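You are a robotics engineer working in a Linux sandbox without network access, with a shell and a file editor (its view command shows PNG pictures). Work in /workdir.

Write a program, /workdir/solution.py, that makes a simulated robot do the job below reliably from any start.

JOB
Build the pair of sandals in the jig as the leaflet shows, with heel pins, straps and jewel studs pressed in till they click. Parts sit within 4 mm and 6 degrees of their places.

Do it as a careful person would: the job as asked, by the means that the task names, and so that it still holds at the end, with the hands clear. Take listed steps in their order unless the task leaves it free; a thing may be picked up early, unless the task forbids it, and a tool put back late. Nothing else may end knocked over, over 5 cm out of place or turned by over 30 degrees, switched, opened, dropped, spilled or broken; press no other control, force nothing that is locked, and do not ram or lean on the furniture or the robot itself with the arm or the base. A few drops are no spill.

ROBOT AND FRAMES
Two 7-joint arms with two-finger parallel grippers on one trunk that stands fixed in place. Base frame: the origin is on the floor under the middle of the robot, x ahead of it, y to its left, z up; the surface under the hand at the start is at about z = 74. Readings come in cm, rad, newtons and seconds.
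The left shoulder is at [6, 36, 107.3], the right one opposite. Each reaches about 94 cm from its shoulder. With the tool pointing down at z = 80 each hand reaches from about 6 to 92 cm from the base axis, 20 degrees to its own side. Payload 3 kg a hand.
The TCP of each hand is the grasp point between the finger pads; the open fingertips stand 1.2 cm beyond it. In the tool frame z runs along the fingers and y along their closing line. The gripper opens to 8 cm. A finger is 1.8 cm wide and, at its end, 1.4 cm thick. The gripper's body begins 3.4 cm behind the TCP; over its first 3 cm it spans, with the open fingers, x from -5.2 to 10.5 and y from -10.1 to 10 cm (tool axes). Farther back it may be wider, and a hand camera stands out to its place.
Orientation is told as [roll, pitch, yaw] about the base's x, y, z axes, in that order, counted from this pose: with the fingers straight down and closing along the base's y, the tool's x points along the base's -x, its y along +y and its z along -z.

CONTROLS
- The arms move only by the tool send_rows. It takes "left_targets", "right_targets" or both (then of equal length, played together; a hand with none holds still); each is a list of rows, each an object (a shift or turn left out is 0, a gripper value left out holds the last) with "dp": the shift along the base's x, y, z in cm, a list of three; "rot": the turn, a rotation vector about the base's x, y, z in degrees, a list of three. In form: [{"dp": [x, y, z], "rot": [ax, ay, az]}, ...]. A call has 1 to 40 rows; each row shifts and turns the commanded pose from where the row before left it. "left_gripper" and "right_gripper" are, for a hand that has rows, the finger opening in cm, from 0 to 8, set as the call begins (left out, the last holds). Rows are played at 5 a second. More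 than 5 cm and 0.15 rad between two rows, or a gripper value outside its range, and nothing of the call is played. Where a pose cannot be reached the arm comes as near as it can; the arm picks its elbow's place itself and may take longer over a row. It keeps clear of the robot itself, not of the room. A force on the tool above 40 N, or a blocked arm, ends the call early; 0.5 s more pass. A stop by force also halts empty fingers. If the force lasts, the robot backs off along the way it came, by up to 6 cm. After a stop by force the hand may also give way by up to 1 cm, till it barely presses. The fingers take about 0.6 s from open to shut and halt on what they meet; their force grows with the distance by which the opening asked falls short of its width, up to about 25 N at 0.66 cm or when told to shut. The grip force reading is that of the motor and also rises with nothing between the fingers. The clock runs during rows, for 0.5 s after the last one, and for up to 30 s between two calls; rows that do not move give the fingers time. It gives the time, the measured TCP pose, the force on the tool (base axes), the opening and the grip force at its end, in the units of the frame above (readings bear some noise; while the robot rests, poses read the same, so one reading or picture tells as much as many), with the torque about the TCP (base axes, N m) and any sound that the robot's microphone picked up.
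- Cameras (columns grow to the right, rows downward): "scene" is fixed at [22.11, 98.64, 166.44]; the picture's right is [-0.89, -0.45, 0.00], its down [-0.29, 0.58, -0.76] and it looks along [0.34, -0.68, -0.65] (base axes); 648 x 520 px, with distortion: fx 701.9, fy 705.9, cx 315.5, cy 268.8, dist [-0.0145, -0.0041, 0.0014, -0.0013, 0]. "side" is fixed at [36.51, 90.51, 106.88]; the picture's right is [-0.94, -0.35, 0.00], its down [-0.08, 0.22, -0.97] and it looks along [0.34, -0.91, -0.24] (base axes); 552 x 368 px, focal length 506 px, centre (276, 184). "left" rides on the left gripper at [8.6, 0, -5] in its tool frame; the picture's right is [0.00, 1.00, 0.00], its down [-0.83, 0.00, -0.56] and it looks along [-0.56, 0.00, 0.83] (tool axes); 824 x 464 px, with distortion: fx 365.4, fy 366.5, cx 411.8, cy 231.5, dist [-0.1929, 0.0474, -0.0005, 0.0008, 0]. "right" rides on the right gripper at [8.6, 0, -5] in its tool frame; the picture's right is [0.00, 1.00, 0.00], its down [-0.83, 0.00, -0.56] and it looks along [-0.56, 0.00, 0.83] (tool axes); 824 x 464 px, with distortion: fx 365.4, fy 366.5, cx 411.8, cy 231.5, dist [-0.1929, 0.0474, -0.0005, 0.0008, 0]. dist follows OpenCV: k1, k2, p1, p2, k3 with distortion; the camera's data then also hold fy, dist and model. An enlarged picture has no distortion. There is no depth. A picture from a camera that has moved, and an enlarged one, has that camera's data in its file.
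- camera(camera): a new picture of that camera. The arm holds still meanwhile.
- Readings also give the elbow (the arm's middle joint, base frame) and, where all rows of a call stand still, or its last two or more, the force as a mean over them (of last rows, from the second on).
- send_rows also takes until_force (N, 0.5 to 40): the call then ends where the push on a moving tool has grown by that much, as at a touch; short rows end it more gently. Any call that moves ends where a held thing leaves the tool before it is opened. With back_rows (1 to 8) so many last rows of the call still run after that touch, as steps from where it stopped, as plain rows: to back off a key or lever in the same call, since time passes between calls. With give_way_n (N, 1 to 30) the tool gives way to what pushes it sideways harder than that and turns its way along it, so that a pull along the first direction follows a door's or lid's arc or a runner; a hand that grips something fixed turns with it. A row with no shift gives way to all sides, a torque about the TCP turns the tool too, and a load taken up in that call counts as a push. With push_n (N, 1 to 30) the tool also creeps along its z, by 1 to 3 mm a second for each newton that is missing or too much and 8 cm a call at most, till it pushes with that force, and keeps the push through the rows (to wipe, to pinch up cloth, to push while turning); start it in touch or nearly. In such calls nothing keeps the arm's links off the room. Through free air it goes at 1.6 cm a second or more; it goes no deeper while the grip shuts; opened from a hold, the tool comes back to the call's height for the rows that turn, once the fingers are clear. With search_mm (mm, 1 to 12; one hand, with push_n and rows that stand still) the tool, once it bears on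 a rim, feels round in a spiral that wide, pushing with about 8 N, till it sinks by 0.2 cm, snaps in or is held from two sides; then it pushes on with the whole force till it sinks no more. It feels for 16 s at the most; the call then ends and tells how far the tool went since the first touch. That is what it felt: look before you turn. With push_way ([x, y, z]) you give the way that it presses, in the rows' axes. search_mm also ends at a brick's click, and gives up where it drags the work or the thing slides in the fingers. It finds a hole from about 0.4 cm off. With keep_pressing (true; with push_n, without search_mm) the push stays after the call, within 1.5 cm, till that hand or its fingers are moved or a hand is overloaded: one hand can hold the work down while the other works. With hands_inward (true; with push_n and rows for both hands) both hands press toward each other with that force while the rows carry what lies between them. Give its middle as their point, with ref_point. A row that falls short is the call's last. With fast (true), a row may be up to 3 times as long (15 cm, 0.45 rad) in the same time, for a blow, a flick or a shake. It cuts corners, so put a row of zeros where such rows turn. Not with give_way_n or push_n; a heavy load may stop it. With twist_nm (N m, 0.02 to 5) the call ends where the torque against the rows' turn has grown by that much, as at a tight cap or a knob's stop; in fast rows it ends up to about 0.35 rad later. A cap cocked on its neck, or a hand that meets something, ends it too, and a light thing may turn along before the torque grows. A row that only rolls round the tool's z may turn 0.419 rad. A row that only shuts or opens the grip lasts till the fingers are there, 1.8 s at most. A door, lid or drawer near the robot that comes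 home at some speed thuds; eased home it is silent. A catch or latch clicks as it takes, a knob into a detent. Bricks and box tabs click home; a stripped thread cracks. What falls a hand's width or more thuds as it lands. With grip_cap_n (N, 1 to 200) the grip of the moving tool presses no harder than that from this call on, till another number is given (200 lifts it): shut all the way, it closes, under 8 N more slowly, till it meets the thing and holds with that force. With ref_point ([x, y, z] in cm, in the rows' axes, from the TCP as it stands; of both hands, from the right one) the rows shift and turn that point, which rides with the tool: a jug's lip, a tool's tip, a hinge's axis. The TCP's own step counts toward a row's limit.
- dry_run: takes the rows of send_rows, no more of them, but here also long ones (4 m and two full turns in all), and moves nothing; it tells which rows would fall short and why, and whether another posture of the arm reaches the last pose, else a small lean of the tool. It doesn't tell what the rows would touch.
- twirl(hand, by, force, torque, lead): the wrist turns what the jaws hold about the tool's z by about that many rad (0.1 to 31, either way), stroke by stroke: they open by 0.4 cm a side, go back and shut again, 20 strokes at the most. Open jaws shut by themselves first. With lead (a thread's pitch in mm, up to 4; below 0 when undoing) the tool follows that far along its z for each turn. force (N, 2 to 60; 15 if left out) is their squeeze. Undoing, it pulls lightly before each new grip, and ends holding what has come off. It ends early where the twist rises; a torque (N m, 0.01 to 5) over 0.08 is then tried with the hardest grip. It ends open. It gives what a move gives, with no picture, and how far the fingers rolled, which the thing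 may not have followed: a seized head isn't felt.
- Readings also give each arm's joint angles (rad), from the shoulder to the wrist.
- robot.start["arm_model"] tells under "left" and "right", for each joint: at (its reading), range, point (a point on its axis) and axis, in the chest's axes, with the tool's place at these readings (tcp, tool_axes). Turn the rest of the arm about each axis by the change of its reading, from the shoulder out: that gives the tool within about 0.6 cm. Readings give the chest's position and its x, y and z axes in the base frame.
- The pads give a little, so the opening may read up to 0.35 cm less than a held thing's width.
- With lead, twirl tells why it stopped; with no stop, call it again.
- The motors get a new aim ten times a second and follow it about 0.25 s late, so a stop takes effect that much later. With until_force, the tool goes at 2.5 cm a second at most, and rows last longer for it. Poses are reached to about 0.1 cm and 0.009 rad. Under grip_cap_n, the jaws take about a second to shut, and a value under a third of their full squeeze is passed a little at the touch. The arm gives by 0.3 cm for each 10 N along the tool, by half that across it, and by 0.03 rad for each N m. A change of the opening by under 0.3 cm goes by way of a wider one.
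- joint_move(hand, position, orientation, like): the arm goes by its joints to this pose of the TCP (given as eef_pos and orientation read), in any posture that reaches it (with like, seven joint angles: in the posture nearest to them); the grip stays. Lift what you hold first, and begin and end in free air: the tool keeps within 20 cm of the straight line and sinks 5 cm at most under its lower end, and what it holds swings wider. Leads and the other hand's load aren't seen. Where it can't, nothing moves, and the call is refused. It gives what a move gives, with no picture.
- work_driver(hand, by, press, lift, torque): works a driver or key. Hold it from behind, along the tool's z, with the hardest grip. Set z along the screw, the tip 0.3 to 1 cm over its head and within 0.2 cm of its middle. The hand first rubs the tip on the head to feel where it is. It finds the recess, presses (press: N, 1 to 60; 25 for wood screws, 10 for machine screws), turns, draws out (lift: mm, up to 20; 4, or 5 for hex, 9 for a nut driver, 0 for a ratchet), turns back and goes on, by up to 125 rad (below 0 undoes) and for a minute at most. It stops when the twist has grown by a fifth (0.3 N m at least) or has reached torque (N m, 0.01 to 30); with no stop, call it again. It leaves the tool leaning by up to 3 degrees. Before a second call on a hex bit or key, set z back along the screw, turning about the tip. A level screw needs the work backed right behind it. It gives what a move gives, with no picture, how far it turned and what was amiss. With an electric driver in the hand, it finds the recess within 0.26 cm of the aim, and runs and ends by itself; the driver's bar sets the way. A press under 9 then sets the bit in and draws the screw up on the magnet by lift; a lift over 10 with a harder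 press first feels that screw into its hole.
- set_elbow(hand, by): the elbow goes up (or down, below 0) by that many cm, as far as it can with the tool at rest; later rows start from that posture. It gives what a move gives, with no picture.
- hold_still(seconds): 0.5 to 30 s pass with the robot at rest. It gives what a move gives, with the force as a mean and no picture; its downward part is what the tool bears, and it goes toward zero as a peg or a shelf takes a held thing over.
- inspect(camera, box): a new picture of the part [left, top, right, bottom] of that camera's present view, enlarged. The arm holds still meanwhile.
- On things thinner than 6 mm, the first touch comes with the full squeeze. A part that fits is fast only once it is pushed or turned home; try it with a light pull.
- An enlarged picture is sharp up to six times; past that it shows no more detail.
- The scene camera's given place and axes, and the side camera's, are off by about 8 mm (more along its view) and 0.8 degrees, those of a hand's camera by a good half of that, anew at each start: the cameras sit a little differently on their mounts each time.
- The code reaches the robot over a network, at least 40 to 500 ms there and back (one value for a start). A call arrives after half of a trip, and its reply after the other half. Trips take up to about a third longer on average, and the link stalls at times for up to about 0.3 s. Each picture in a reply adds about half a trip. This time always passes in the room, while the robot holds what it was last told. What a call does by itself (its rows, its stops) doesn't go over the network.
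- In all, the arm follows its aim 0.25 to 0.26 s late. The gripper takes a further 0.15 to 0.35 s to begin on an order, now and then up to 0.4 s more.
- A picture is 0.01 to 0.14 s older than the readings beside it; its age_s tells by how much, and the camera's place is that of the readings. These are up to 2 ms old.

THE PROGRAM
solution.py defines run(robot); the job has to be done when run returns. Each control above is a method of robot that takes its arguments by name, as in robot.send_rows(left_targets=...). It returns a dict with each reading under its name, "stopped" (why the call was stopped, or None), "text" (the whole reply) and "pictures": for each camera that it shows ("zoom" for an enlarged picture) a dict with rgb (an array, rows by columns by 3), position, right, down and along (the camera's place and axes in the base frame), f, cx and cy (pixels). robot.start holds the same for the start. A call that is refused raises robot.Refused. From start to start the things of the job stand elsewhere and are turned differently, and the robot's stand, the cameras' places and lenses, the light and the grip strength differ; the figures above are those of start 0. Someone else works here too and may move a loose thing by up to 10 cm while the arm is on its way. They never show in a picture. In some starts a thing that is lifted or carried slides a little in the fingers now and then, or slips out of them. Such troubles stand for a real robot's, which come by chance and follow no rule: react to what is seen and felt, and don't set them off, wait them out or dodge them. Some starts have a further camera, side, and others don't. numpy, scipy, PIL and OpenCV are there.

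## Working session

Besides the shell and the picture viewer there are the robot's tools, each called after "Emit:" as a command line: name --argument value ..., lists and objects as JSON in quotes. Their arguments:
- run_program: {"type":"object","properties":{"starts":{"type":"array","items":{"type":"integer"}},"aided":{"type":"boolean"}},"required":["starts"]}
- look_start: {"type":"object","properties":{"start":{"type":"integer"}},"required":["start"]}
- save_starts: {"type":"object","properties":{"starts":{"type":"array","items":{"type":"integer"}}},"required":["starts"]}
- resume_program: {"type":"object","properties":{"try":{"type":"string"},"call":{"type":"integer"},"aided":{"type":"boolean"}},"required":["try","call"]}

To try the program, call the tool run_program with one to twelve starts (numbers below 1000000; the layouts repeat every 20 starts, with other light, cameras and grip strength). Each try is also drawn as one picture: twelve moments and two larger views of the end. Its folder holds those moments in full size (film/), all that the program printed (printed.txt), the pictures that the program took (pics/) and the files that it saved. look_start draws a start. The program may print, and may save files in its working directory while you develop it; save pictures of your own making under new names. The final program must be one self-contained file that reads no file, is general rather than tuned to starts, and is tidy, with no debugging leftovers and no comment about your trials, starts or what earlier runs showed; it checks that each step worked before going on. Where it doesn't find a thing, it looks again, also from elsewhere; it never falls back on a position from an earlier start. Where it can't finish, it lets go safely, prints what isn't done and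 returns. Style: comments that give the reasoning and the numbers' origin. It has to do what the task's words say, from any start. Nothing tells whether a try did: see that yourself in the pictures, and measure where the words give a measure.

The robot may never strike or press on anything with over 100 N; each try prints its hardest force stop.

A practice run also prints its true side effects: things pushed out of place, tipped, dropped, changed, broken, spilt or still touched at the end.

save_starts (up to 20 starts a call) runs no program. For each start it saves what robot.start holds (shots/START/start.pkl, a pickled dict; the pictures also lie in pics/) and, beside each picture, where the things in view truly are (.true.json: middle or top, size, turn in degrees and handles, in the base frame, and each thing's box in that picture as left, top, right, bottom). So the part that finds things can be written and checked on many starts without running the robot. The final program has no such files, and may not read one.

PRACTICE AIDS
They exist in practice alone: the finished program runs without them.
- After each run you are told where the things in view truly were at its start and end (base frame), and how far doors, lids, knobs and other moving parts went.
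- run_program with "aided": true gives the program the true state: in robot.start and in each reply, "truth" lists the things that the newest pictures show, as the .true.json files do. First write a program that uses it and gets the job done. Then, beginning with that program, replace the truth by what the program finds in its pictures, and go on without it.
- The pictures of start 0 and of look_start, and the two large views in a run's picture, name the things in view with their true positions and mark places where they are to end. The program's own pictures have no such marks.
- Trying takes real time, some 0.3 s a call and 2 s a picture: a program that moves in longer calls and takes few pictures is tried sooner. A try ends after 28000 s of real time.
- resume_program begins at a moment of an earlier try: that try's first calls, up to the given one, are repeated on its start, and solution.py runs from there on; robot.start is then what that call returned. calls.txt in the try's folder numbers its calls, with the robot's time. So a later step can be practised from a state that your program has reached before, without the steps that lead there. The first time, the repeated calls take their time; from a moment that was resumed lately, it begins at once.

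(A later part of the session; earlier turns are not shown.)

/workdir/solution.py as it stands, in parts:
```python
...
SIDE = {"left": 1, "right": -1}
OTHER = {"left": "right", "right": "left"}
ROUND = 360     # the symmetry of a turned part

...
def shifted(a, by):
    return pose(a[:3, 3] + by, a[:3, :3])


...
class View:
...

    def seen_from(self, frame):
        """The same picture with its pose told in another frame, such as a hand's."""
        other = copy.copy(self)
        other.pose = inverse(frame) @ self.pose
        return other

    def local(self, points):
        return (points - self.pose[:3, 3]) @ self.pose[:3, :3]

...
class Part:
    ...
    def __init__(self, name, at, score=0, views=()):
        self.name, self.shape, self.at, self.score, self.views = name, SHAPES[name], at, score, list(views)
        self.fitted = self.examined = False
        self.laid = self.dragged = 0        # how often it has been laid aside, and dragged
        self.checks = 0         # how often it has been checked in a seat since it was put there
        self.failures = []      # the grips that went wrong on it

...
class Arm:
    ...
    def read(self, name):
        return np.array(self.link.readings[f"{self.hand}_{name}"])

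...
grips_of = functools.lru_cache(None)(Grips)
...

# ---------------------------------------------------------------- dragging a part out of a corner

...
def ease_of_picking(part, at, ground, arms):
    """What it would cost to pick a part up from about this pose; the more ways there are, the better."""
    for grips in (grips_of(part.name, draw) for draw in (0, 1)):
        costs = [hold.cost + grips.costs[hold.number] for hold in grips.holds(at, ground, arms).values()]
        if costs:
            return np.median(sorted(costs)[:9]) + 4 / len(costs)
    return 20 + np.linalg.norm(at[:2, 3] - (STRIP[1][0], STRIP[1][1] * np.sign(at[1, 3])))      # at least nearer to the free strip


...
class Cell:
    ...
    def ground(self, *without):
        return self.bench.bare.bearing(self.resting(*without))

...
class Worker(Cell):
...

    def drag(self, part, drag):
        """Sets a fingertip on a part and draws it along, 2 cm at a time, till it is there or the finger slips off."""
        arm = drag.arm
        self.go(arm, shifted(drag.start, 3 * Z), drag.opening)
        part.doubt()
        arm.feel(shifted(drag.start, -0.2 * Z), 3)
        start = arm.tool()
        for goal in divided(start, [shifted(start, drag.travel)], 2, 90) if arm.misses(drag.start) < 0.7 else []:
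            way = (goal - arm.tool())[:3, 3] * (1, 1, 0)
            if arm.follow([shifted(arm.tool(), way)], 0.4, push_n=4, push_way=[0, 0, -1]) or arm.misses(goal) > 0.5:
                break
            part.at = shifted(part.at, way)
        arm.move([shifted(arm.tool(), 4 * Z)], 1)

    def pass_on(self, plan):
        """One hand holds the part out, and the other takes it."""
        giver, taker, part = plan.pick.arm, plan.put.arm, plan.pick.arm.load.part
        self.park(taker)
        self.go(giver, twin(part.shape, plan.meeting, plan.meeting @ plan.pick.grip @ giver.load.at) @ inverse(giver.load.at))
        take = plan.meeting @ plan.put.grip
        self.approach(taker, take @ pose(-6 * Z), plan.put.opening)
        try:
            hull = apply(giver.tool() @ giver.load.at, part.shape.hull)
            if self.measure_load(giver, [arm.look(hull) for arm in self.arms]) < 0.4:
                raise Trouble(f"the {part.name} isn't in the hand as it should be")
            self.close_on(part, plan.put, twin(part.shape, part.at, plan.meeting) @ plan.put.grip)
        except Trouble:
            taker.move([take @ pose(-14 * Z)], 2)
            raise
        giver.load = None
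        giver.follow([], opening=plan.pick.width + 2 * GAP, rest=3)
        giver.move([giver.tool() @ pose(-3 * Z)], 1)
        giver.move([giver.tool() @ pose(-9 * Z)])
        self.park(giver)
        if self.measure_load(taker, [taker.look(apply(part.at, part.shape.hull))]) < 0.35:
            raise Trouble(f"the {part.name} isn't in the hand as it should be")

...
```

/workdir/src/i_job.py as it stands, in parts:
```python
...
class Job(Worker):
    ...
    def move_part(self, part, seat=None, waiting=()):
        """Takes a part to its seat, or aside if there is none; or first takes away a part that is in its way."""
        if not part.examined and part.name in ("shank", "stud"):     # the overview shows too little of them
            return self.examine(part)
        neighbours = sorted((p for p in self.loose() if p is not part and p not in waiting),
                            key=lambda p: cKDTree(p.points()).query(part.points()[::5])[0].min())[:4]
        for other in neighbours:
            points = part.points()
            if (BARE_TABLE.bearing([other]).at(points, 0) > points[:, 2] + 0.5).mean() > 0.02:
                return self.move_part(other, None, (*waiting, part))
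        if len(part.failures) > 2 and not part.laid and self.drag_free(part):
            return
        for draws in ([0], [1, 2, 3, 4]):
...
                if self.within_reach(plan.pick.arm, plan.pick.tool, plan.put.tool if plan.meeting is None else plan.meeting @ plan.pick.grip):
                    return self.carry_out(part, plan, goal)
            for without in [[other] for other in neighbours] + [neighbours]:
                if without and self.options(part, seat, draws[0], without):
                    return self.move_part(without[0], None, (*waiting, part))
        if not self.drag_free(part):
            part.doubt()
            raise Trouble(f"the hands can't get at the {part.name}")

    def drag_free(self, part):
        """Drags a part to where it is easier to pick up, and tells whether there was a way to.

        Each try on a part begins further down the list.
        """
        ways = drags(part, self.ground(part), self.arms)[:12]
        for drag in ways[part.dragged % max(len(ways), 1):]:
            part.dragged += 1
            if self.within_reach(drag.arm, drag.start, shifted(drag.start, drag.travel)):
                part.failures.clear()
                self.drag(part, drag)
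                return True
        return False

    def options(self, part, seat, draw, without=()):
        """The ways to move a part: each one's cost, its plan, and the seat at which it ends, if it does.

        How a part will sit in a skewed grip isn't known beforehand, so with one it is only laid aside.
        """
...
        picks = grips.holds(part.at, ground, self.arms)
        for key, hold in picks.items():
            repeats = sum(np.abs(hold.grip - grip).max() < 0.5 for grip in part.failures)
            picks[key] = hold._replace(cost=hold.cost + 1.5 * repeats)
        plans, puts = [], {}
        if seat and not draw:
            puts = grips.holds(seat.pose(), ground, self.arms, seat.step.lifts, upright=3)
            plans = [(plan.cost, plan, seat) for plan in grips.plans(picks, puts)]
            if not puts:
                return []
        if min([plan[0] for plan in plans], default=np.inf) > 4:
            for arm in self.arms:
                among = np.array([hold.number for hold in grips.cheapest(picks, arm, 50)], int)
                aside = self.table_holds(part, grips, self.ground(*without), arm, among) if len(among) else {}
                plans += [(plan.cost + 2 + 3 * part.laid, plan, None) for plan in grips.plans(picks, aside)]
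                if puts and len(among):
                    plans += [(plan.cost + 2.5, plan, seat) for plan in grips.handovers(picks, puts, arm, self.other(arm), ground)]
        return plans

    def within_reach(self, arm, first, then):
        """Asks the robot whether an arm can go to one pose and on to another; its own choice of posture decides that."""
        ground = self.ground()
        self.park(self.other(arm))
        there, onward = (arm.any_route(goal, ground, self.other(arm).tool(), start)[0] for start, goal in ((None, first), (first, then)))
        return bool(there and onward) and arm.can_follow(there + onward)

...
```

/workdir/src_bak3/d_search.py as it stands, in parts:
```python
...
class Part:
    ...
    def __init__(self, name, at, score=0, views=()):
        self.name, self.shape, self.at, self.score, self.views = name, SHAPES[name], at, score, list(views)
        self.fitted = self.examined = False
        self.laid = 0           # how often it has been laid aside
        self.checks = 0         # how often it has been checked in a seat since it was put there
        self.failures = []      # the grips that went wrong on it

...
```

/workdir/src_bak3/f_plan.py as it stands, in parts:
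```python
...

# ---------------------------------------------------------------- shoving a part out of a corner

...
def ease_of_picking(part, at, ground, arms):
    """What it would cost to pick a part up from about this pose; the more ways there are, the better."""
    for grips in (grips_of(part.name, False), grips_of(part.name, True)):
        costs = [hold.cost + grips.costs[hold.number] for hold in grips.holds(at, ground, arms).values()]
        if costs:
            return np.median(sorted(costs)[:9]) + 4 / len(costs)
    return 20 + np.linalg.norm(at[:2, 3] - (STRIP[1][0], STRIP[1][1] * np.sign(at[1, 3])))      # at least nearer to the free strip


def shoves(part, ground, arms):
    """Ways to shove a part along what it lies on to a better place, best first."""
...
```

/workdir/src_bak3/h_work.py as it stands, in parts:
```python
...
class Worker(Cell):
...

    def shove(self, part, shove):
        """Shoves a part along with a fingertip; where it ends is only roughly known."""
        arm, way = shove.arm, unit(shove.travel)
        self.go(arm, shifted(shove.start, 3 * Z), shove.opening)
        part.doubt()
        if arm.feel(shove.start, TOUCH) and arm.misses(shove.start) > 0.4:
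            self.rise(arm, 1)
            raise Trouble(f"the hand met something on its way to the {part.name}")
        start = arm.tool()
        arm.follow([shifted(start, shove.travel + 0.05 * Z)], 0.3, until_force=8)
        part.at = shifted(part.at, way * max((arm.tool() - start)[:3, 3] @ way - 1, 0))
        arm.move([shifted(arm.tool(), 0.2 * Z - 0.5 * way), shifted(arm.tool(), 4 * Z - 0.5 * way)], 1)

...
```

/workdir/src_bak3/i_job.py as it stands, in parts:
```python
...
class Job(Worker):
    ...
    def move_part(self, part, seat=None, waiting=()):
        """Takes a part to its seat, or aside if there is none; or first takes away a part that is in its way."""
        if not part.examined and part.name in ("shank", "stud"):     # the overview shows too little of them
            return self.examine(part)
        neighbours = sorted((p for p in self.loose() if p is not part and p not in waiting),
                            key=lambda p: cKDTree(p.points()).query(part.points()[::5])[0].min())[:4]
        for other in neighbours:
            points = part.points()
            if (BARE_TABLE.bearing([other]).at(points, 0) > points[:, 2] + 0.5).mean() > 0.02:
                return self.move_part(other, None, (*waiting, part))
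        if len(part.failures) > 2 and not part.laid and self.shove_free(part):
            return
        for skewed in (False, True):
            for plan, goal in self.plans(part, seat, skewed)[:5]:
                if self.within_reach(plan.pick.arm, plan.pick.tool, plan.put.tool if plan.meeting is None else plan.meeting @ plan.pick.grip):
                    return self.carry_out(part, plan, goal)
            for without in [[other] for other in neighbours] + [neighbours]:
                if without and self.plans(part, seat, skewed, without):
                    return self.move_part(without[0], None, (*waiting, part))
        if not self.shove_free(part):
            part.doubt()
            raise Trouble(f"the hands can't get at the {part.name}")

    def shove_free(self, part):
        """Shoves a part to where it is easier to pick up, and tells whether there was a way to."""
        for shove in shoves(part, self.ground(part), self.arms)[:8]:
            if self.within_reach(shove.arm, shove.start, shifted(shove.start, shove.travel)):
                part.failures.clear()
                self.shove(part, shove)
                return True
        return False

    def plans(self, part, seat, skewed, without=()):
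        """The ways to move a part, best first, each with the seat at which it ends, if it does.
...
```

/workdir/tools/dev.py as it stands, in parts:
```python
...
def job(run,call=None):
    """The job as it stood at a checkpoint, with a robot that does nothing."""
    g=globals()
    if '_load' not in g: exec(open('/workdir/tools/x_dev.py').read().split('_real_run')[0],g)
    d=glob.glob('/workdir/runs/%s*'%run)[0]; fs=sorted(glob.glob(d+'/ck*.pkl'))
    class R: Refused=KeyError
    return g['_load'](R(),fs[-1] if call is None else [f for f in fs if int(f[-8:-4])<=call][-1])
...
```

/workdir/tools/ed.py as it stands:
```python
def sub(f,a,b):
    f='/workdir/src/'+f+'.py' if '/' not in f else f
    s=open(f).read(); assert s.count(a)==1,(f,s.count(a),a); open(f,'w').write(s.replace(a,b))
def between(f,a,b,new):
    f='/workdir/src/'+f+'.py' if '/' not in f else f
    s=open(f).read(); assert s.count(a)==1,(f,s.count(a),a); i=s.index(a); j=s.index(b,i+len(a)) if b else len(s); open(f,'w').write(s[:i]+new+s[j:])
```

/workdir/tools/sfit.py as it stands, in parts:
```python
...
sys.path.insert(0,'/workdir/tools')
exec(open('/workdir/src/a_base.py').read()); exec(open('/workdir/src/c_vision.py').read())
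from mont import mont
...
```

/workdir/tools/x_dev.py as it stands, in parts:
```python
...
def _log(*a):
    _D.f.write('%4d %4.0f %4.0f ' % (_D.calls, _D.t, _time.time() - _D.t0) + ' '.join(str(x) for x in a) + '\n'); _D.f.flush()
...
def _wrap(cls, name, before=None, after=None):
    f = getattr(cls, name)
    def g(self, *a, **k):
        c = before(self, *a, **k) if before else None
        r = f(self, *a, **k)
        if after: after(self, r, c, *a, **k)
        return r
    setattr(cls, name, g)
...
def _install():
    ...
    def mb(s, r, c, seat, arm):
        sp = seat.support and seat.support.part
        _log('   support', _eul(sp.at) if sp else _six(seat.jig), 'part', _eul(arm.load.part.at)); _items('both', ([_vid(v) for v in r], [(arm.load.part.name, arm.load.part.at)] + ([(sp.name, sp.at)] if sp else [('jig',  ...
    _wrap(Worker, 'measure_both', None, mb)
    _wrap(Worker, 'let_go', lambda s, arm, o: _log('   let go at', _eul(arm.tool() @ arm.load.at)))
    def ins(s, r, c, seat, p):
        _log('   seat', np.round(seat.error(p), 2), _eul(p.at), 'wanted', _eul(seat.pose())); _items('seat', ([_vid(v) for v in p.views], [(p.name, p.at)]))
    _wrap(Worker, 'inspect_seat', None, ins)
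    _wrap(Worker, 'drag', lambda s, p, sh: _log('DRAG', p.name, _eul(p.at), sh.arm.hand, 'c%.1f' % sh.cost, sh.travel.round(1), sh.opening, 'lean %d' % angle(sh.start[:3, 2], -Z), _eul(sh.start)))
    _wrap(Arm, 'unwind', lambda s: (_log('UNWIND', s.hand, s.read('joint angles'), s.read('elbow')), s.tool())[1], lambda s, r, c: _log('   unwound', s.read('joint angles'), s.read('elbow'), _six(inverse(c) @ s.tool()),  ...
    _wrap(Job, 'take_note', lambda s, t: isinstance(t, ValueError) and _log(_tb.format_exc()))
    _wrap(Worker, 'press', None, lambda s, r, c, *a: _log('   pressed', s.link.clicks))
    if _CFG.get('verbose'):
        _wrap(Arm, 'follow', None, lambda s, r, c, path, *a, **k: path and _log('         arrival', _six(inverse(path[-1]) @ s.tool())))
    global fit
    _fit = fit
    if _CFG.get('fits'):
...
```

```bash
cd /workdir; cat runs/021_start43/log.txt | grep -v arrival | sed -E 's/ +/ /g' | cut -c1-220
```

```text
 150 477 3 rows left 12 {} stop: None F [-0.2, 0.2, 0.0] op 8.01 {} 
 151 483 5 rows right 25 {} stop: None F [-0.8, 0.2, 0.0] op 8.01 {} 
 151 483 5 [ 0.29 1.25 0.67 0.74 -0.79 1.18 -2.36] [0.96]
 152 484 5 flipped [ 0.29 1.25 0.67 0.74 -0.79 1.17 -2.35] [0.96] [ 24.23 -5.22 13.79 179.9 -9.92 -0.07]
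 152 484 5 after [ 0.29 1.25 0.67 0.74 -0.79 1.17 -2.35] [0.96] [ 24.23 -5.22 13.79 179.9 -9.92 -0.07]
 153 490 8 rows right 25 {} stop: None F [-0.4, -0.3, -0.4] op 8.01 {} 
 153 490 8 parked [-0.83 -0.33 0.29 2.57 0.13 0.89 -0.63]
 154 490 57 PLAN heel tip [ 38.58 24.4 0.09 -0. -0.04 -87.44] -> None 9.0 l w0.6/1.6 th40 lean40 yaw151 c4.3 | l w0.6/1.6 th40 lean40 yaw-90 c1.7 
 155 525 60 rows left 22 {'left_gripper': 1.600000023841858} stop: None F [-0.6, 0.0, -0.4] op 1.63 {} 
 156 525 61 fit confirm 0.92 1.00 
 156 525 62 confirm [ 0.03 -0.01 0.01] [-0.01 -0.01 0. ]
 157 527 62 rows left 3 {} stop: None F [0.4, 0.6, -0.9] op 1.63 {} 
 158 530 64 rows left 11 {'until_force': 5} stop: None F [0.7, 0.6, 0.9] op 1.63 {} 
 159 530 64 rows left 2 {} stop: None F [0.7, -1.2, 1.1] op 1.63 {} 
 160 532 65 rows left 3 {'left_gripper': 0.0} stop: None F [-0.7, -0.5, 3.1] op 0.45 {} 
 160 532 65 closed 0.45 of 0.60 grip 32.5 off [ 0.1 -0.04 -0.12 0.11 -0.28 -0.02]
 161 534 67 rows left 6 {'until_force': 15} stop: None F [0.4, 0.5, 0.1] op 0.41 {} 
 162 534 68 fit measure_load 0.82 0.77 
 162 534 68 fit measure_load 0.85 0.78 
 162 534 68 fit measure_load 0.83 0.79 
 162 534 68 load 0.82 [ 0.13 0.07 -0.22] [-1.82 1.05 -0.57] ['v002']
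 163 535 69 rows left 2 {} stop: None F [-0.4, 0.6, 0.1] op 0.41 {} 
 164 546 78 rows left 40 {} stop: None F [0.0, 0.6, -1.0] op 0.41 {} 
 165 547 79 rows left 6 {} stop: None F [1.0, 0.0, -0.4] op 0.41 {} 
 166 550 82 rows left 10 {'until_force': 3} stop: stopped in row 9 (left hand): TOUCH F [0.0, -0.6, -0.4] op 0.41 {} 
 166 550 82 let go at [-8.74 3.01 0.36 0.04 -0.07 29.93]
 167 551 82 rows left 3 {'left_gripper': 1.55} stop: None F [0.2, 0.1, -0.2] op 1.53 {} 
 168 553 83 rows left 6 {} stop: None F [0.2, -0.1, 0.0] op 1.53 {} 
 169 555 85 rows left 6 {'left_gripper': 8.0} stop: None F [0.0, 0.0, 0.5] op 7.99 {} 
 171 560 88 rows left 19 {'left_gripper': 8.0} stop: None F [-0.2, -0.5, 0.1] op 7.99 {} 
 172 560 90 examined heel tip [-8.74 3.01 0. -0. 0. 29.93] 0.00 -> heel tip [-8.7 3.04 0.14 -0.04 -0.06 30.57] 0.96 True ['v002', 'v003', 'v004']
 172 560 90 tip [-8.7 3.04 0.14 -0.04 -0.06 30.57]
 172 560 95 2428 2.0068475019429077
 172 560 95 DRAG heel tip [-8.7 3.04 0.14 -0.04 -0.06 30.57] left c0.0 [0. 5. 0.] 8 lean 29 [ -12.26 2.09 3.2 -166.65 -26.27 80.2 ]
 173 570 98 rows left 19 {'left_gripper': 8.0} stop: None F [0.6, 0.3, 0.2] op 7.99 {} 
 174 573 100 rows left 12 {'until_force': 3} stop: stopped in row 12 (left hand): TOUCH F [-0.2, -0.8, 0.2] op 7.99 {} 
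 175 574 101 rows left 6 {'push_n': 4, 'push_way': [0, 0, -1]} stop: stopped in row 6 (left hand): the force on the tool passed its limit at 40 N (the readings are from after the stop); the commanded pose is now the meas
 176 576 102 rows left 5 {} stop: None F [-0.2, 0.7, 0.6] op 7.99 {'stops so far': '1, the hardest at 40 N'} 
 177 578 103 rows left 5 {'left_gripper': 8.0} stop: None F [-0.2, -0.1, 0.0] op 7.99 {'stops so far': '1, the hardest at 40 N'} 
 179 583 107 rows left 19 {'left_gripper': 8.0} stop: None F [0.3, -0.6, 0.8] op 7.99 {'stops so far': '1, the hardest at 40 N'} 
 180 583 109 examined heel tip [-8.7 3.04 0.14 -0.04 -0.06 30.57] 0.00 -> heel tip [-8.63 3.93 0.1 -0.05 -0.05 32.79] 0.96 True ['v004', 'v005', 'v006']
 180 583 109 tip [-8.63 3.93 0.1 -0.05 -0.05 32.79]
 180 583 113 2514 2.4442448752566626
 180 583 113 DRAG heel tip [-8.63 3.93 0.1 -0.05 -0.05 32.79] left c0.0 [-0. -5. -0.] 0 lean 30 [ -6.87 2.37 2.01 -174.02 -30.3 82.01]
 181 592 116 rows left 19 {'left_gripper': 0.0} stop: None F [-0.4, 0.1, 0.2] op 0.0 {'stops so far': '1, the hardest at 40 N'} 
 182 594 118 rows left 12 {'until_force': 3} stop: stopped in row 10 (left hand): TOUCH F [-0.2, -0.2, 0.2] op 0.0 {'stops so far': '1, the hardest at 40 N'} 
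 183 596 119 rows left 6 {'push_n': 4, 'push_way': [0, 0, -1]} stop: None F [-2.4, 3.9, 5.4] op 0.0 {'stops so far': '1, the hardest at 40 N'} ('', [45.69, 12.77, 75.6])
 184 598 120 rows left 6 {'push_n': 4, 'push_way': [0, 0, -1]} stop: None F [0.7, 2.1, 2.9] op 0.0 {'stops so far': '1, the hardest at 40 N'} ('', [45.74, 10.82, 75.6])
 185 600 121 rows left 5 {'push_n': 4, 'push_way': [0, 0, -1]} stop: None F [-0.8, 0.1, 1.1] op 0.0 {'stops so far': '1, the hardest at 40 N'} ('', [45.67, 9.17, 75.61])
 186 601 122 rows left 5 {} stop: None F [-0.3, 0.9, -0.5] op 0.0 {'stops so far': '1, the hardest at 40 N'} 
 187 603 123 rows left 5 {'left_gripper': 8.0} stop: None F [0.0, -0.6, 0.3] op 7.97 {'stops so far': '1, the hardest at 40 N'} 
 189 608 127 rows left 19 {'left_gripper': 8.0} stop: None F [0.3, -0.8, -0.1] op 7.97 {'stops so far': '1, the hardest at 40 N'} 
 191 612 130 rows left 12 {'left_gripper': 8.0} stop: None F [0.8, 0.7, 0.9] op 7.97 {'stops so far': '1, the hardest at 40 N'} 
 192 612 134 search [-16.49 -8.87] [-1.33 6.3 ] ['v007', 'v008', 'v009'] 
 + heel tip [-8.65 3.96 0.09 -0.02 -0.05 32.62] 0.98 missing [] []
 192 612 134 examined heel tip [-8.66 -1.12 0.1 -0.05 -0.05 32.79] 0.00 -> heel tip [-8.66 -1.12 0.1 -0.05 -0.05 32.79] 0.00 False ['v007', 'v008', 'v009']
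```

```bash
cd /workdir/tools; export OMP_NUM_THREADS=1 PYTHONPATH=$PYTHONPATH:/workdir/tools; cp -r ../src ../src_bak4_drag; python - <<'EOF'
from ed import *
def cut(f,a,b):
    s=open('/workdir/src_bak3/'+f+'.py').read(); i=s.index(a); return s[i:s.index(b,i)] if b else s[i:]
between('f_plan','# ---------------------------------------------------------------- dragging a part',None,cut('f_plan','# ---------------------------------------------------------------- shoving a part',None))
sub('f_plan','(grips_of(part.name, False), grips_of(part.name, True))','(grips_of(part.name, draw) for draw in (0, 1))')
between('h_work','    def drag(self','    def pass_on',cut('h_work','    def shove(self','    def pass_on'))
between('i_job','    def drag_free(self','    def options','''    def shove_free(self, part):
        """Shoves a part to where it is easier to pick up, and tells whether there was a way to."""
        for shove in shoves(part, self.ground(part), self.arms)[:8]:
            if self.within_reach(shove.arm, shove.start, shifted(shove.start, shove.travel)):
                part.failures.clear()
                self.shove(part, shove)
                return True
        return False

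''')
s=open('/workdir/src/i_job.py').read().replace('self.drag_free','self.shove_free'); open('/workdir/src/i_job.py','w').write(s)
sub('d_search','''        self.laid = self.dragged = 0        # how often it has been laid aside, and dragged
''','''        self.laid = 0           # how often it has been laid aside
''')
sub('/workdir/tools/x_dev.py',"_wrap(Worker, 'drag', lambda s, p, sh: _log('DRAG'","_wrap(Worker, 'shove', lambda s, p, sh: _log('SHOVE'")
sub('a_base','''OTHER = {"left": "right", "right": "left"}
''','')
between('c_vision','    def seen_from','    def local','')
EOF
grep -n "OTHER\|seen_from\|SKEWS\|drag" ../src/*.py; sed -n '/def move_part/,/def carry_out/p' ../src/i_job.py; python -m pyflakes ../solution.py 2>&1 | head
```

```text
../src/i_job.py:5:# N, for 2 s each. A pin rubs with 10 N and clicks at about 20; with the arm's sideways drag, the last press
    def move_part(self, part, seat=None, waiting=()):
        """Takes a part to its seat, or aside if there is none; or first takes away a part that is in its way."""
        if not part.examined and part.name in ("shank", "stud"):     # the overview shows too little of them
            return self.examine(part)
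        neighbours = sorted((p for p in self.loose() if p is not part and p not in waiting),
                            key=lambda p: cKDTree(p.points()).query(part.points()[::5])[0].min())[:4]
        for other in neighbours:
            points = part.points()
            if (BARE_TABLE.bearing([other]).at(points, 0) > points[:, 2] + 0.5).mean() > 0.02:
                return self.move_part(other, None, (*waiting, part))
        if len(part.failures) > 2 and not part.laid and self.shove_free(part):
            return
        for draws in ([0], [1, 2, 3, 4]):
            for _, plan, goal in distinct([option for draw in draws for option in self.options(part, seat, draw)]):
                if self.within_reach(plan.pick.arm, plan.pick.tool, plan.put.tool if plan.meeting is None else plan.meeting @ plan.pick.grip):
                    return self.carry_out(part, plan, goal)
            for without in [[other] for other in neighbours] + [neighbours]:
                if without and self.options(part, seat, draws[0], without):
                    return self.move_part(without[0], None, (*waiting, part))
        if not self.shove_free(part):
            part.doubt()
            raise Trouble(f"the hands can't get at the {part.name}")

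    def shove_free(self, part):
        """Shoves a part to where it is easier to pick up, and tells whether there was a way to."""
        for shove in shoves(part, self.ground(part), self.arms)[:8]:
            if self.within_reach(shove.arm, shove.start, shifted(shove.start, shove.travel)):
                part.failures.clear()
                self.shove(part, shove)
                return True
        return False

    def options(self, part, seat, draw, without=()):
        """The ways to move a part: each one's cost, its plan, and the seat at which it ends, if it does.

        How a part will sit in a skewed grip isn't known beforehand, so with one it is only laid aside.
        """
        grips, ground = grips_of(part.name, draw), self.ground(part, *without)
        picks = grips.holds(part.at, ground, self.arms)
        for key, hold in picks.items():
            repeats = sum(np.abs(hold.grip - grip).max() < 0.5 for grip in part.failures)
            picks[key] = hold._replace(cost=hold.cost + 1.5 * repeats)
        plans, puts = [], {}
        if seat and not draw:
            puts = grips.holds(seat.pose(), ground, self.arms, seat.step.lifts, upright=3)
            plans = [(plan.cost, plan, seat) for plan in grips.plans(picks, puts)]
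            if not puts:
                return []
        if min([plan[0] for plan in plans], default=np.inf) > 4:
            for arm in self.arms:
                among = np.array([hold.number for hold in grips.cheapest(picks, arm, 50)], int)
                aside = self.table_holds(part, grips, self.ground(*without), arm, among) if len(among) else {}
                plans += [(plan.cost + 2 + 3 * part.laid, plan, None) for plan in grips.plans(picks, aside)]
                if puts and len(among):
                    plans += [(plan.cost + 2.5, plan, seat) for plan in grips.handovers(picks, puts, arm, self.other(arm), ground)]
        return plans

    def within_reach(self, arm, first, then):
        """Asks the robot whether an arm can go to one pose and on to another; its own choice of posture decides that."""
        ground = self.ground()
        self.park(self.other(arm))
        there, onward = (arm.any_route(goal, ground, self.other(arm).tool(), start)[0] for start, goal in ((None, first), (first, then)))
        return bool(there and onward) and arm.can_follow(there + onward)

    def carry_out(self, part, plan, seat):
python3.13: No module named pyflakes
```

```bash
cd /workdir; cat devcfg.json; echo; wc -l src/*.py; ls; ls tools; ls tries 2>/dev/null | tail -5
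```

```text
{"setbacks":7,"verbose":1,"fits":1,"seconds":3600,"resume":"/workdir/runs/017_start43/ck0149.pkl","code":"/workdir/tools/code1.py"}

   199 src/a_base.py
   168 src/b_models.py
   343 src/c_vision.py
   424 src/d_search.py
   365 src/e_arm.py
   403 src/f_plan.py
   189 src/g_cell.py
   295 src/h_work.py
   248 src/i_job.py
  2634 total
devcfg.json
pics
runs
shots
solution.py
src
src_bak1
src_bak2
src_bak3
src_bak4_drag
start0
tools
view
ba.py
build.py
code1.py
dev.py
e_prec.py
ed.py
grid.py
lg.sh
m_big.py
m_small.py
m_small2.py
mont.py
ov.py
sfit.py
t_a.py
t_cal.py
t_cast.py
t_clut.py
t_clut2.py
t_col.py
t_col2.py
t_dbg.py
t_det.py
t_ik.py
t_leaf.py
t_map.py
t_one.py
t_opt.py
t_plan.py
t_prof.py
t_reach.py
t_sh.py
t_shove.py
t_show.py
t_why.py
truth.py
x_dev.py
x_survey.py
xlib.py
```

```bash
cd /workdir; cat src/a_base.py src/b_models.py
```

```text
import collections
import copy
import functools
import itertools

import cv2
import numpy as np
from scipy import ndimage
from scipy.spatial import ConvexHull, cKDTree
from scipy.spatial.transform import Rotation

X, Y, Z = np.eye(3)
HANDS = ("left", "right")
SIDE = {"left": 1, "right": -1}
ROUND = 360     # the symmetry of a turned part


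# ---------------------------------------------------------------- poses (4 x 4, cm)

def turn(axis, degrees):
    """Rotation matrix about an axis."""
    return Rotation.from_rotvec(unit(axis) * np.radians(degrees)).as_matrix()


def pose(position=(0, 0, 0), rotation=np.eye(3)):
    result = np.eye(4)
    result[:3, :3], result[:3, 3] = rotation, position
    return result


def inverse(a):
    return pose(-a[:3, :3].T @ a[:3, 3], a[:3, :3].T)


def apply(a, points):
    return np.asarray(points) @ a[:3, :3].T + a[:3, 3]


def shifted(a, by):
    return pose(a[:3, 3] + by, a[:3, :3])


def twisted(a, twist, about):
    """The pose shifted by twist[:3] and turned by the rotation vector twist[3:] about a point."""
    rotation = Rotation.from_rotvec(twist[3:]).as_matrix()
    return pose(about + twist[:3] - rotation @ about, rotation) @ a


def unit(v):
    v = np.asarray(v, float)
    return v / np.maximum(np.linalg.norm(v, axis=-1, keepdims=True), 1e-12)


def dots(a, b):
    return np.einsum("...i,...i", a, b)


def turn_between(a, b):
    """Rotation vector (rad, outer axes) that takes pose a's axes to pose b's."""
    return Rotation.from_matrix(b[:3, :3] @ a[:3, :3].T).as_rotvec()


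def angle(a, b):
    """Degrees between two directions."""
    return np.degrees(np.arccos(np.clip(dots(unit(a), unit(b)), -1, 1)))


def align(a, b):
    """The smallest rotation that takes direction a to direction b."""
    axis = np.cross(a, b)
    if np.linalg.norm(axis) < 1e-9:
        axis = np.cross(a, X if abs(unit(a)[0]) < 0.9 else Y)
    return turn(axis, angle(a, b))


def blend(a, b, share):
    """The pose that lies this share of the straight way from a to b."""
    rotation = Rotation.from_rotvec(turn_between(a, b) * share).as_matrix()
    return pose(a[:3, 3] + (b[:3, 3] - a[:3, 3]) * share, rotation @ a[:3, :3])


# ---------------------------------------------------------------- shapes
# A solid is a stack of rings, an array (rings, corners, 3), closed at both ends.

def ring(outline, z):
    return np.c_[outline, np.full(len(outline), z)]


def circle(x, y, radius, corners=14):
    a = np.arange(corners) * 2 * np.pi / corners
    return np.c_[x + radius * np.cos(a), y + radius * np.sin(a)]


def rectangle(x0, x1, y0, y1):
    return np.array([[x0, y0], [x1, y0], [x1, y1], [x0, y1]], float)


def box(x0, x1, y0, y1, z0, z1):
    return np.array([ring(rectangle(x0, x1, y0, y1), z) for z in (z0, z1)])


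def lathe(x, y, profile, corners=14):
    """A round solid from (radius, z) pairs."""
    return np.array([ring(circle(x, y, r, corners), z) for r, z in profile])


def slab(stations, thickness):
    """A bent plate from rows of x, right edge's y, left edge's y and the underside's z."""
    return np.array([[[x, y0, z], [x, y1, z], [x, y1, z + thickness], [x, y0, z + thickness]]
                     for x, y0, y1, z in stations])


def mirrored(solids):
    return [s * [1, -1, 1] for s in solids]


def triangles_of(solid):
    """Corner numbers of a solid's triangles, wound so that their normals point outward."""
    count, k = solid.shape[:2]
    faces = [(0, j + 1, j) for j in range(1, k - 1)]
    faces += [tuple((count - 1) * k + np.array([0, j, j + 1])) for j in range(1, k - 1)]
    for i, j in itertools.product(range(count - 1), range(k)):
        a, b = i * k + j, i * k + (j + 1) % k
        faces += [(a, b, b + k), (a, b + k, a + k)]
    faces = np.array(faces)
    volume = np.linalg.det(solid.reshape(-1, 3)[faces]).sum()
    return faces if volume > 0 else faces[:, ::-1]


def mesh(solids):
    return np.concatenate([s.reshape(-1, 3)[triangles_of(s)] for s in solids])


def scatter(triangles, spacing):
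    """Points spread over triangles by a low-discrepancy sequence, and the triangle that each lies on."""
    a, b, c = triangles.transpose(1, 0, 2)
    areas = np.cumsum(np.linalg.norm(np.cross(b - a, c - a), axis=1) / 2)
    which = np.searchsorted(areas, np.arange(spacing ** 2 / 2, areas[-1], spacing ** 2))
    uv = np.outer(np.arange(len(which)), [0.754878, 0.569840]) % 1
    uv = np.where(uv.sum(axis=1, keepdims=True) > 1, 1 - uv, uv)
    return a[which] + (b - a)[which] * uv[:, :1] + (c - a)[which] * uv[:, 1:], which


class Shape:
    """A rigid thing: triangles, sample points along its edges, and sample points on its skin.

    marks are closed lines drawn on a face (rims of holes and slots), each with that face's normal.
    colours names one colour for each solid. symmetry counts the turns about z that look alike.
    """

    def __init__(self, solids, marks=(), colours=(), step=0.2, symmetry=1, polished=False):
        self.solids, self.colours, self.symmetry, self.polished = solids, colours, symmetry, polished
        self.paint = tuple(sorted(set(colours)))
        corners, faces, owner = [], [], []
        for number, solid in enumerate(solids):
            own = triangles_of(solid)
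            faces += list(own + len(corners))
            owner += [number] * len(own)
            corners += list(solid.reshape(-1, 3))
        self.triangles = np.array(corners)[np.array(faces)]
        a, b, c = self.triangles.transpose(1, 0, 2)
        normals = unit(np.cross(b - a, c - a))
        self.centre = (np.min(corners, axis=0) + np.max(corners, axis=0)) / 2
        self.radius = np.linalg.norm(corners - self.centre, axis=1).max()
        self.hull = np.array(corners)[ConvexHull(corners).vertices]

        sides = {}
        for face, normal in zip(faces, normals):
            for i in range(3):
                sides.setdefault(tuple(sorted((face[i], face[i - 1]))), []).append(normal)
        edges = [(*ends, *n) for ends, n in sides.items() if n[0] @ n[1] < 0.9995]
        for line, normal in marks:
            first, k = len(corners), len(line)
            edges += [(first + i, first + (i + 1) % k, normal, normal) for i in range(k)]
            corners += list(line)
        self.corners = np.array(corners)
        ends = np.array([e[:2] for e in edges])
        lengths = np.linalg.norm(np.diff(self.corners[ends], axis=1)[:, 0], axis=1)
        counts = np.maximum(1, np.round(lengths / step)).astype(int)
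        which = np.repeat(np.arange(len(edges)), counts)
        self.ends, self.share = ends[which], np.concatenate([(np.arange(n) + 0.5) / n for n in counts])
        start, run = self.corners[self.ends[:, 0]], np.diff(self.corners[self.ends], axis=1)[:, 0]
        self.edge = start + run * self.share[:, None]
        self.tangent = unit(run)
        self.length = (lengths / counts)[which]
        self.normal1, self.normal2 = (np.array([e[i] for e in edges], float)[which] for i in (2, 3))
        agree = dots(self.normal1, self.normal2)
        self.mark = agree > 0.9999
        self.sharp = (agree < 0.55) | self.mark             # a crease of over 57 degrees, or a mark

        self.skin, which = scatter(self.triangles, 1.5 * step)
        self.skin_normal, self.skin_solid = normals[which], np.array(owner)[which]
        self.middle = self.skin.mean(axis=0)
        self.points = np.vstack([self.skin, self.edge[self.sharp][::2], self.hull])

    def cloud(self):
        """Points close enough together to leave no gap in a map of 0.1 cm cells."""
        return np.vstack([scatter(self.triangles, 0.1)[0], self.edge, self.hull])


# ---------------------------------------------------------------- colours
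# Mean and spread of log(red / green), log(green / blue) and log brightness, sampled from pictures
# of the kit after scaling each picture so that the wood has the mean given here.

COLOURS = {
    "green": ((-0.26, 0.19, 4.6), (0.04, 0.03, 0.3)),
    "jig": ((-0.115, 0.13, 4.75), (0.03, 0.025, 0.25)),
    "wood": ((0.21, 0.42, 4.7), (0.04, 0.055, 0.35)),
    "black": ((0.06, 0.07, 3.8), (0.05, 0.045, 0.27)),
    "beige": ((0.16, 0.23, 5.05), (0.028, 0.035, 0.2)),
    "grey": ((0.055, 0.11, 4.78), (0.05, 0.055, 0.33)),
    "brown": ((0.37, 0.31, 4.15), (0.06, 0.05, 0.3)),
    "blue": ((-0.48, -0.42, 4.45), (0.18, 0.18, 0.35)),
    "gold": ((0.05, 0.65, 4.15), (0.15, 0.16, 0.4)),
}


# ---------------------------------------------------------------- the kit
# All sizes were measured in enlarged pictures of the kit, to about 0.02 cm. Each part's frame has x
# toward the toe and z up, and its origin on the face that it sits on: on the pin's axis for the
# heel stack, between the tabs for a strap.

def pegs(z, height):
    return [lathe(x, 0, [(0.3, z), (0.3, z + height - 0.37), (0.09, z + height)], 10) for x in (-1.2, 1.2)]


def holes(z, radius=0.34):
    """The rims of the pin's hole and the pegs' holes, on the underside and at this height."""
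    return [(ring(circle(x, 0, r), height), normal) for x, r in ((0, 0.29), (-1.2, radius), (1.2, radius))
            for height, normal in ((z, Z), (0, -Z))]


def heel_outline(length, width):
    half = np.array([[-2.3, 0.29], [-2.16, 0.87], [-1.64, 1.42], [-0.88, 1.73], [0, 1.8], [0.88, 1.73], [1.7, 1.36]])
    return np.r_[half * [1, -1], half[::-1]] * [length, width]


# The left sole: x, inner edge, outer edge, underside. The footbed is 0.05 cm narrower on each side.
SOLE = np.array([
    [-2.8, -0.58, 0.58, 0], [-2.5, -1.3, 1.3, 0], [-1.8, -2.09, 2.09, 0], [-0.6, -2.7, 2.7, 0],
    [1.0, -2.77, 2.77, 0], [2.4, -2.79, 2.8, 0], [3.6, -2.6, 2.85, -0.28], [6.2, -1.92, 3.09, -1.93],
    [9.0, -2.84, 3.56, -3.68], [10.5, -3.5, 3.76, -4], [12.0, -3.9, 3.9, -4], [13.85, -3.89, 3.89, -4],
    [15.95, -3.59, 3.59, -4], [17.75, -3.3, 2.45, -4], [19.0, -3.06, 1.0, -4], [19.65, -2.76, -0.15, -4],
    [19.8, -2.36, -0.85, -4]])
SLOTS = {"tall strap": (11.9, 3.15), "low strap": (15.9, 2.8)}
# Half of each strap's outer face as (y, z), from the foot of a leg to the crown.
ARCH = {"tall strap": np.array([[3.28, 0], [3.47, 1.5], [3.06, 2.9], [2.2, 4.06], [1.04, 4.6]]),
        "low strap": np.array([[2.93, 0], [3.08, 0.92], [2.73, 1.84], [1.93, 2.58], [0.93, 2.88]])}
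BAND = {"tall strap": 2.4, "low strap": 1.8}


def arch_height(x):
    return np.interp(x, SOLE[:, 0], SOLE[:, 3])


def plate(side, thickness, inset, marks, colour):
    stations = SOLE + [0, inset, -inset, 0]
    if side < 0:
        stations = stations[:, [0, 2, 1, 3]] * [1, -1, -1, 1]
    slots = [(ring(rectangle(x - 0.75, x + 0.75, s * y - 0.19, s * y + 0.19), thickness - 4), Z)
             for x, y in SLOTS.values() for s in (1, -1)]
    return Shape([slab(stations, thickness)], marks + slots, [colour], step=0.3)


def sole(side):
    x = np.array([-2.15, 2.4, 3.6, 6.2, 8.55])
    groove = np.c_[x, np.full(5, -0.9), arch_height(x) + 0.6]
    return plate(side, 0.6, 0, [(np.r_[groove, groove[::-1] * [1, -1, 1]], Z)] + holes(0.4), "black")


def strap(name):
    outer = np.r_[ARCH[name], ARCH[name][::-1] * [-1, 1]]
    n = unit(np.diff(outer, axis=0))[:, ::-1] * [-1, 1]
    inner = outer + 0.25 * np.r_[n[:1], (n[1:] + n[:-1]) / (1 + dots(n[1:], n[:-1]))[:, None], n[-1:]]
    w, y = BAND[name] / 2, SLOTS[name][1]
    band = np.array([[[-w, *a], [w, *a], [w, *b], [-w, *b]] for a, b in zip(outer, inner)])
    tab = np.array([ring(rectangle(-a, a, y - b, y + b), z)
                    for a, b, z in ((0.55, 0.04, -0.92), (0.69, 0.125, -0.62), (0.69, 0.125, 0))])
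    marks = [(ring(circle(0, 0, 0.27), 4.6), Z)] if name == "tall strap" else []
    return Shape([band, tab] + mirrored([tab]), marks, ["grey", "black", "black"], symmetry=2)


SHAPES = {
    "heel tip": Shape([np.array([ring(heel_outline(1, 1), z) for z in (0, 0.6)])] + pegs(0.6, 1.2),
                      holes(0.6)[:2], ["black"] * 3, step=0.15),
    "heel": Shape([np.array([ring(heel_outline(1, 1), 0), ring(heel_outline(1.055, 1.09), 1.7),
                             ring(heel_outline(1.18, 1.42), 3.4)])] + pegs(3.4, 1.03),
                  [hole for i, hole in enumerate(holes(3.4)) if i not in (2, 4)], ["grey", "black", "black"]),
    "left sole": sole(1),
    "right sole": sole(-1),
    "shank": Shape([slab([(x, -0.75, 0.75, arch_height(x)) for x in (-1.95, 2.4, 3.6, 6.2, 8.35)], 0.16)],
                   holes(0.16, 0.35), ["grey"], polished=True),
    "left footbed": plate(1, 0.5, 0.05, holes(0.5), "beige"),
    "right footbed": plate(-1, 0.5, 0.05, holes(0.5), "beige"),
    "pin": Shape([lathe(0, 0, [(1.7, 0), (1.66, 0.32), (1.46, 0.42)], 20),
                  lathe(0, 0, [(0.04, -4.73), (0.25, -4.3), (0.25, 0)], 10)],
                 colours=["brown", "grey"], step=0.15, symmetry=ROUND),
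    "tall strap": strap("tall strap"),
    "low strap": strap("low strap"),
    "stud": Shape([lathe(0, 0, [(0.99, 0), (1.0, 0.52), (0.88, 0.64)], 20),
                   lathe(0, 0, [(0.8, 0.64), (0.47, 1.03)], 10),
                   lathe(0, 0, [(0.15, -0.58), (0.22, -0.4), (0.22, 0)], 8)],
                  colours=["gold", "blue", "gold"], step=0.12, symmetry=ROUND),
}
KIT = [name for name in SHAPES for _ in range(1 if name.split()[0] in HANDS else 2)]


# ---------------------------------------------------------------- the bench
# The jig and the two racks that are fixed beside it. The origin is on the table, midway between the
# two heel nests; x runs toward the toes.

JIG_TOP = 0.8
NEST = 5.0      # y of the left nest


def bench_solids():
    top = JIG_TOP
    rails = [box(-2.72, -2.39, NEST - 0.98, NEST + 0.98, top, top + 0.3),
             box(1.83, 2.16, NEST - 1.18, NEST + 1.18, top, top + 0.3)]
    rails += [box(-0.75, 0.75, y - 0.16, y + 0.16, top, top + 0.3) for y in (NEST - 2.06, NEST + 2.06)]
    stops = [lathe(x, y, [(0.3, top), (0.3, top + 0.62), (0.12, top + 0.88)], 8)
             for x, y in ((13, 9.3), (13, 0.7), (20.2, 3.5))]
    bolts = [lathe(x, 9.2, [(0.45, top), (0.45, top + 0.18)], 6) for x in (-2.6, 20)]
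    boards = [box(-2.8, 19.97, 11.5, 37.8, 0, 0.4), box(20.03, 22.4, 11.5, 34.5, 0, 0.4),
              box(22.44, 31.68, 1.2, 34.5, 0, 0.4)]
    rests = [box(-2.4, 1.8, 12.5, 37.1, 0.4, 5), box(13.2, 17.2, 12.5, 31.5, 0.4, 1), box(7.2, 8.2, 34.6, 37, 0.4, 2.4)]
    holders = [box(20.4, 22, 32.8, 34.4, 0.4, 2), box(23.1, 25.7, 22.8, 30.8, 0.4, 1.6),
               box(28.5, 31.1, 22.8, 30.8, 0.4, 1.6), box(26.2, 28.2, 17.4, 19.4, 0.4, 5.4)]
    return [solids + mirrored(solids) for solids in (rails + stops + bolts, boards, rests, holders)]


STEEL, BOARDS, RESTS, HOLDERS = bench_solids()
JIG, WOOD = [box(-3.55, 20.95, -10.16, 10.16, 0, JIG_TOP)], BOARDS + RESTS + HOLDERS
BENCH = Shape(JIG + STEEL + WOOD, colours=["wood"], step=0.4)
# The jig's lettering and the holders' tops with their holes: edges there aren't a part's.
MARKINGS = [ring(rectangle(12, 14, side * 2.2, side * 7.8), JIG_TOP) for side in (1, -1)] + [solid[1] for solid in HOLDERS]


def leaflet(y0, y1):
    """A leaflet on its stand: 29 cm high, leaning back by 30 degrees."""
    return np.array([ring(rectangle(x, 52, y0, y1), z) for x, z in ((31.5, 0), (48.2, 29))])


# What stands round the racks and has to be left alone: the wall, the leaflets, the holders and the wooden sole
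# of another kit on the left, and a heap of cloth on the right.
CLUTTER = [box(51.5, 56, -110, 90, 0, 60), leaflet(49, 90), leaflet(-110, -69),
           box(1.6, 8.9, 42.8, 46.5, 0, 3), box(1.1, 9.5, 43.2, 46, 0, 4.45), box(0.9, 9.7, 49.1, 52.9, 0, 6.2),
           box(15, 24, 46.8, 72, 0, 2),
           box(11, 22, -51, -46.3, 0, 4.5), box(8, 34, -85, -51, 0, 12)]


# ---------------------------------------------------------------- the hand (tool frame)

TOOL_DOWN = np.diag([-1.0, 1, -1])
CAMERA = pose((8.6, 0, -5), np.c_[Y, unit([-0.8265, 0, -0.5629]), unit([-0.5629, 0, 0.8265])])
FINGERTIP = 1.25


def finger_solids(opening):
    """Each finger as its pad, the plate behind the pad, and the slanting shaft."""
    profile = ((0.88, -0.5), (0.88, 0.98), (0.55, FINGERTIP))
    pad, backing = (np.array([ring(rectangle(-w, w, a, b), z) for w, z in profile]) for a, b in ((0, 0.9), (0.9, 1.4)))
    shaft = np.array([ring(rectangle(-w, w, a, b), z) for w, a, b, z in (
        (1.1, 1.1, 2.6, -3.4), (1.1, 1.71, 2.55, -2.4), (0.88, 0.82, 1.51, -0.5))])
    one = [s + [0, opening / 2, 0] for s in (pad, backing, shaft)]
    return one + mirrored(one)
```

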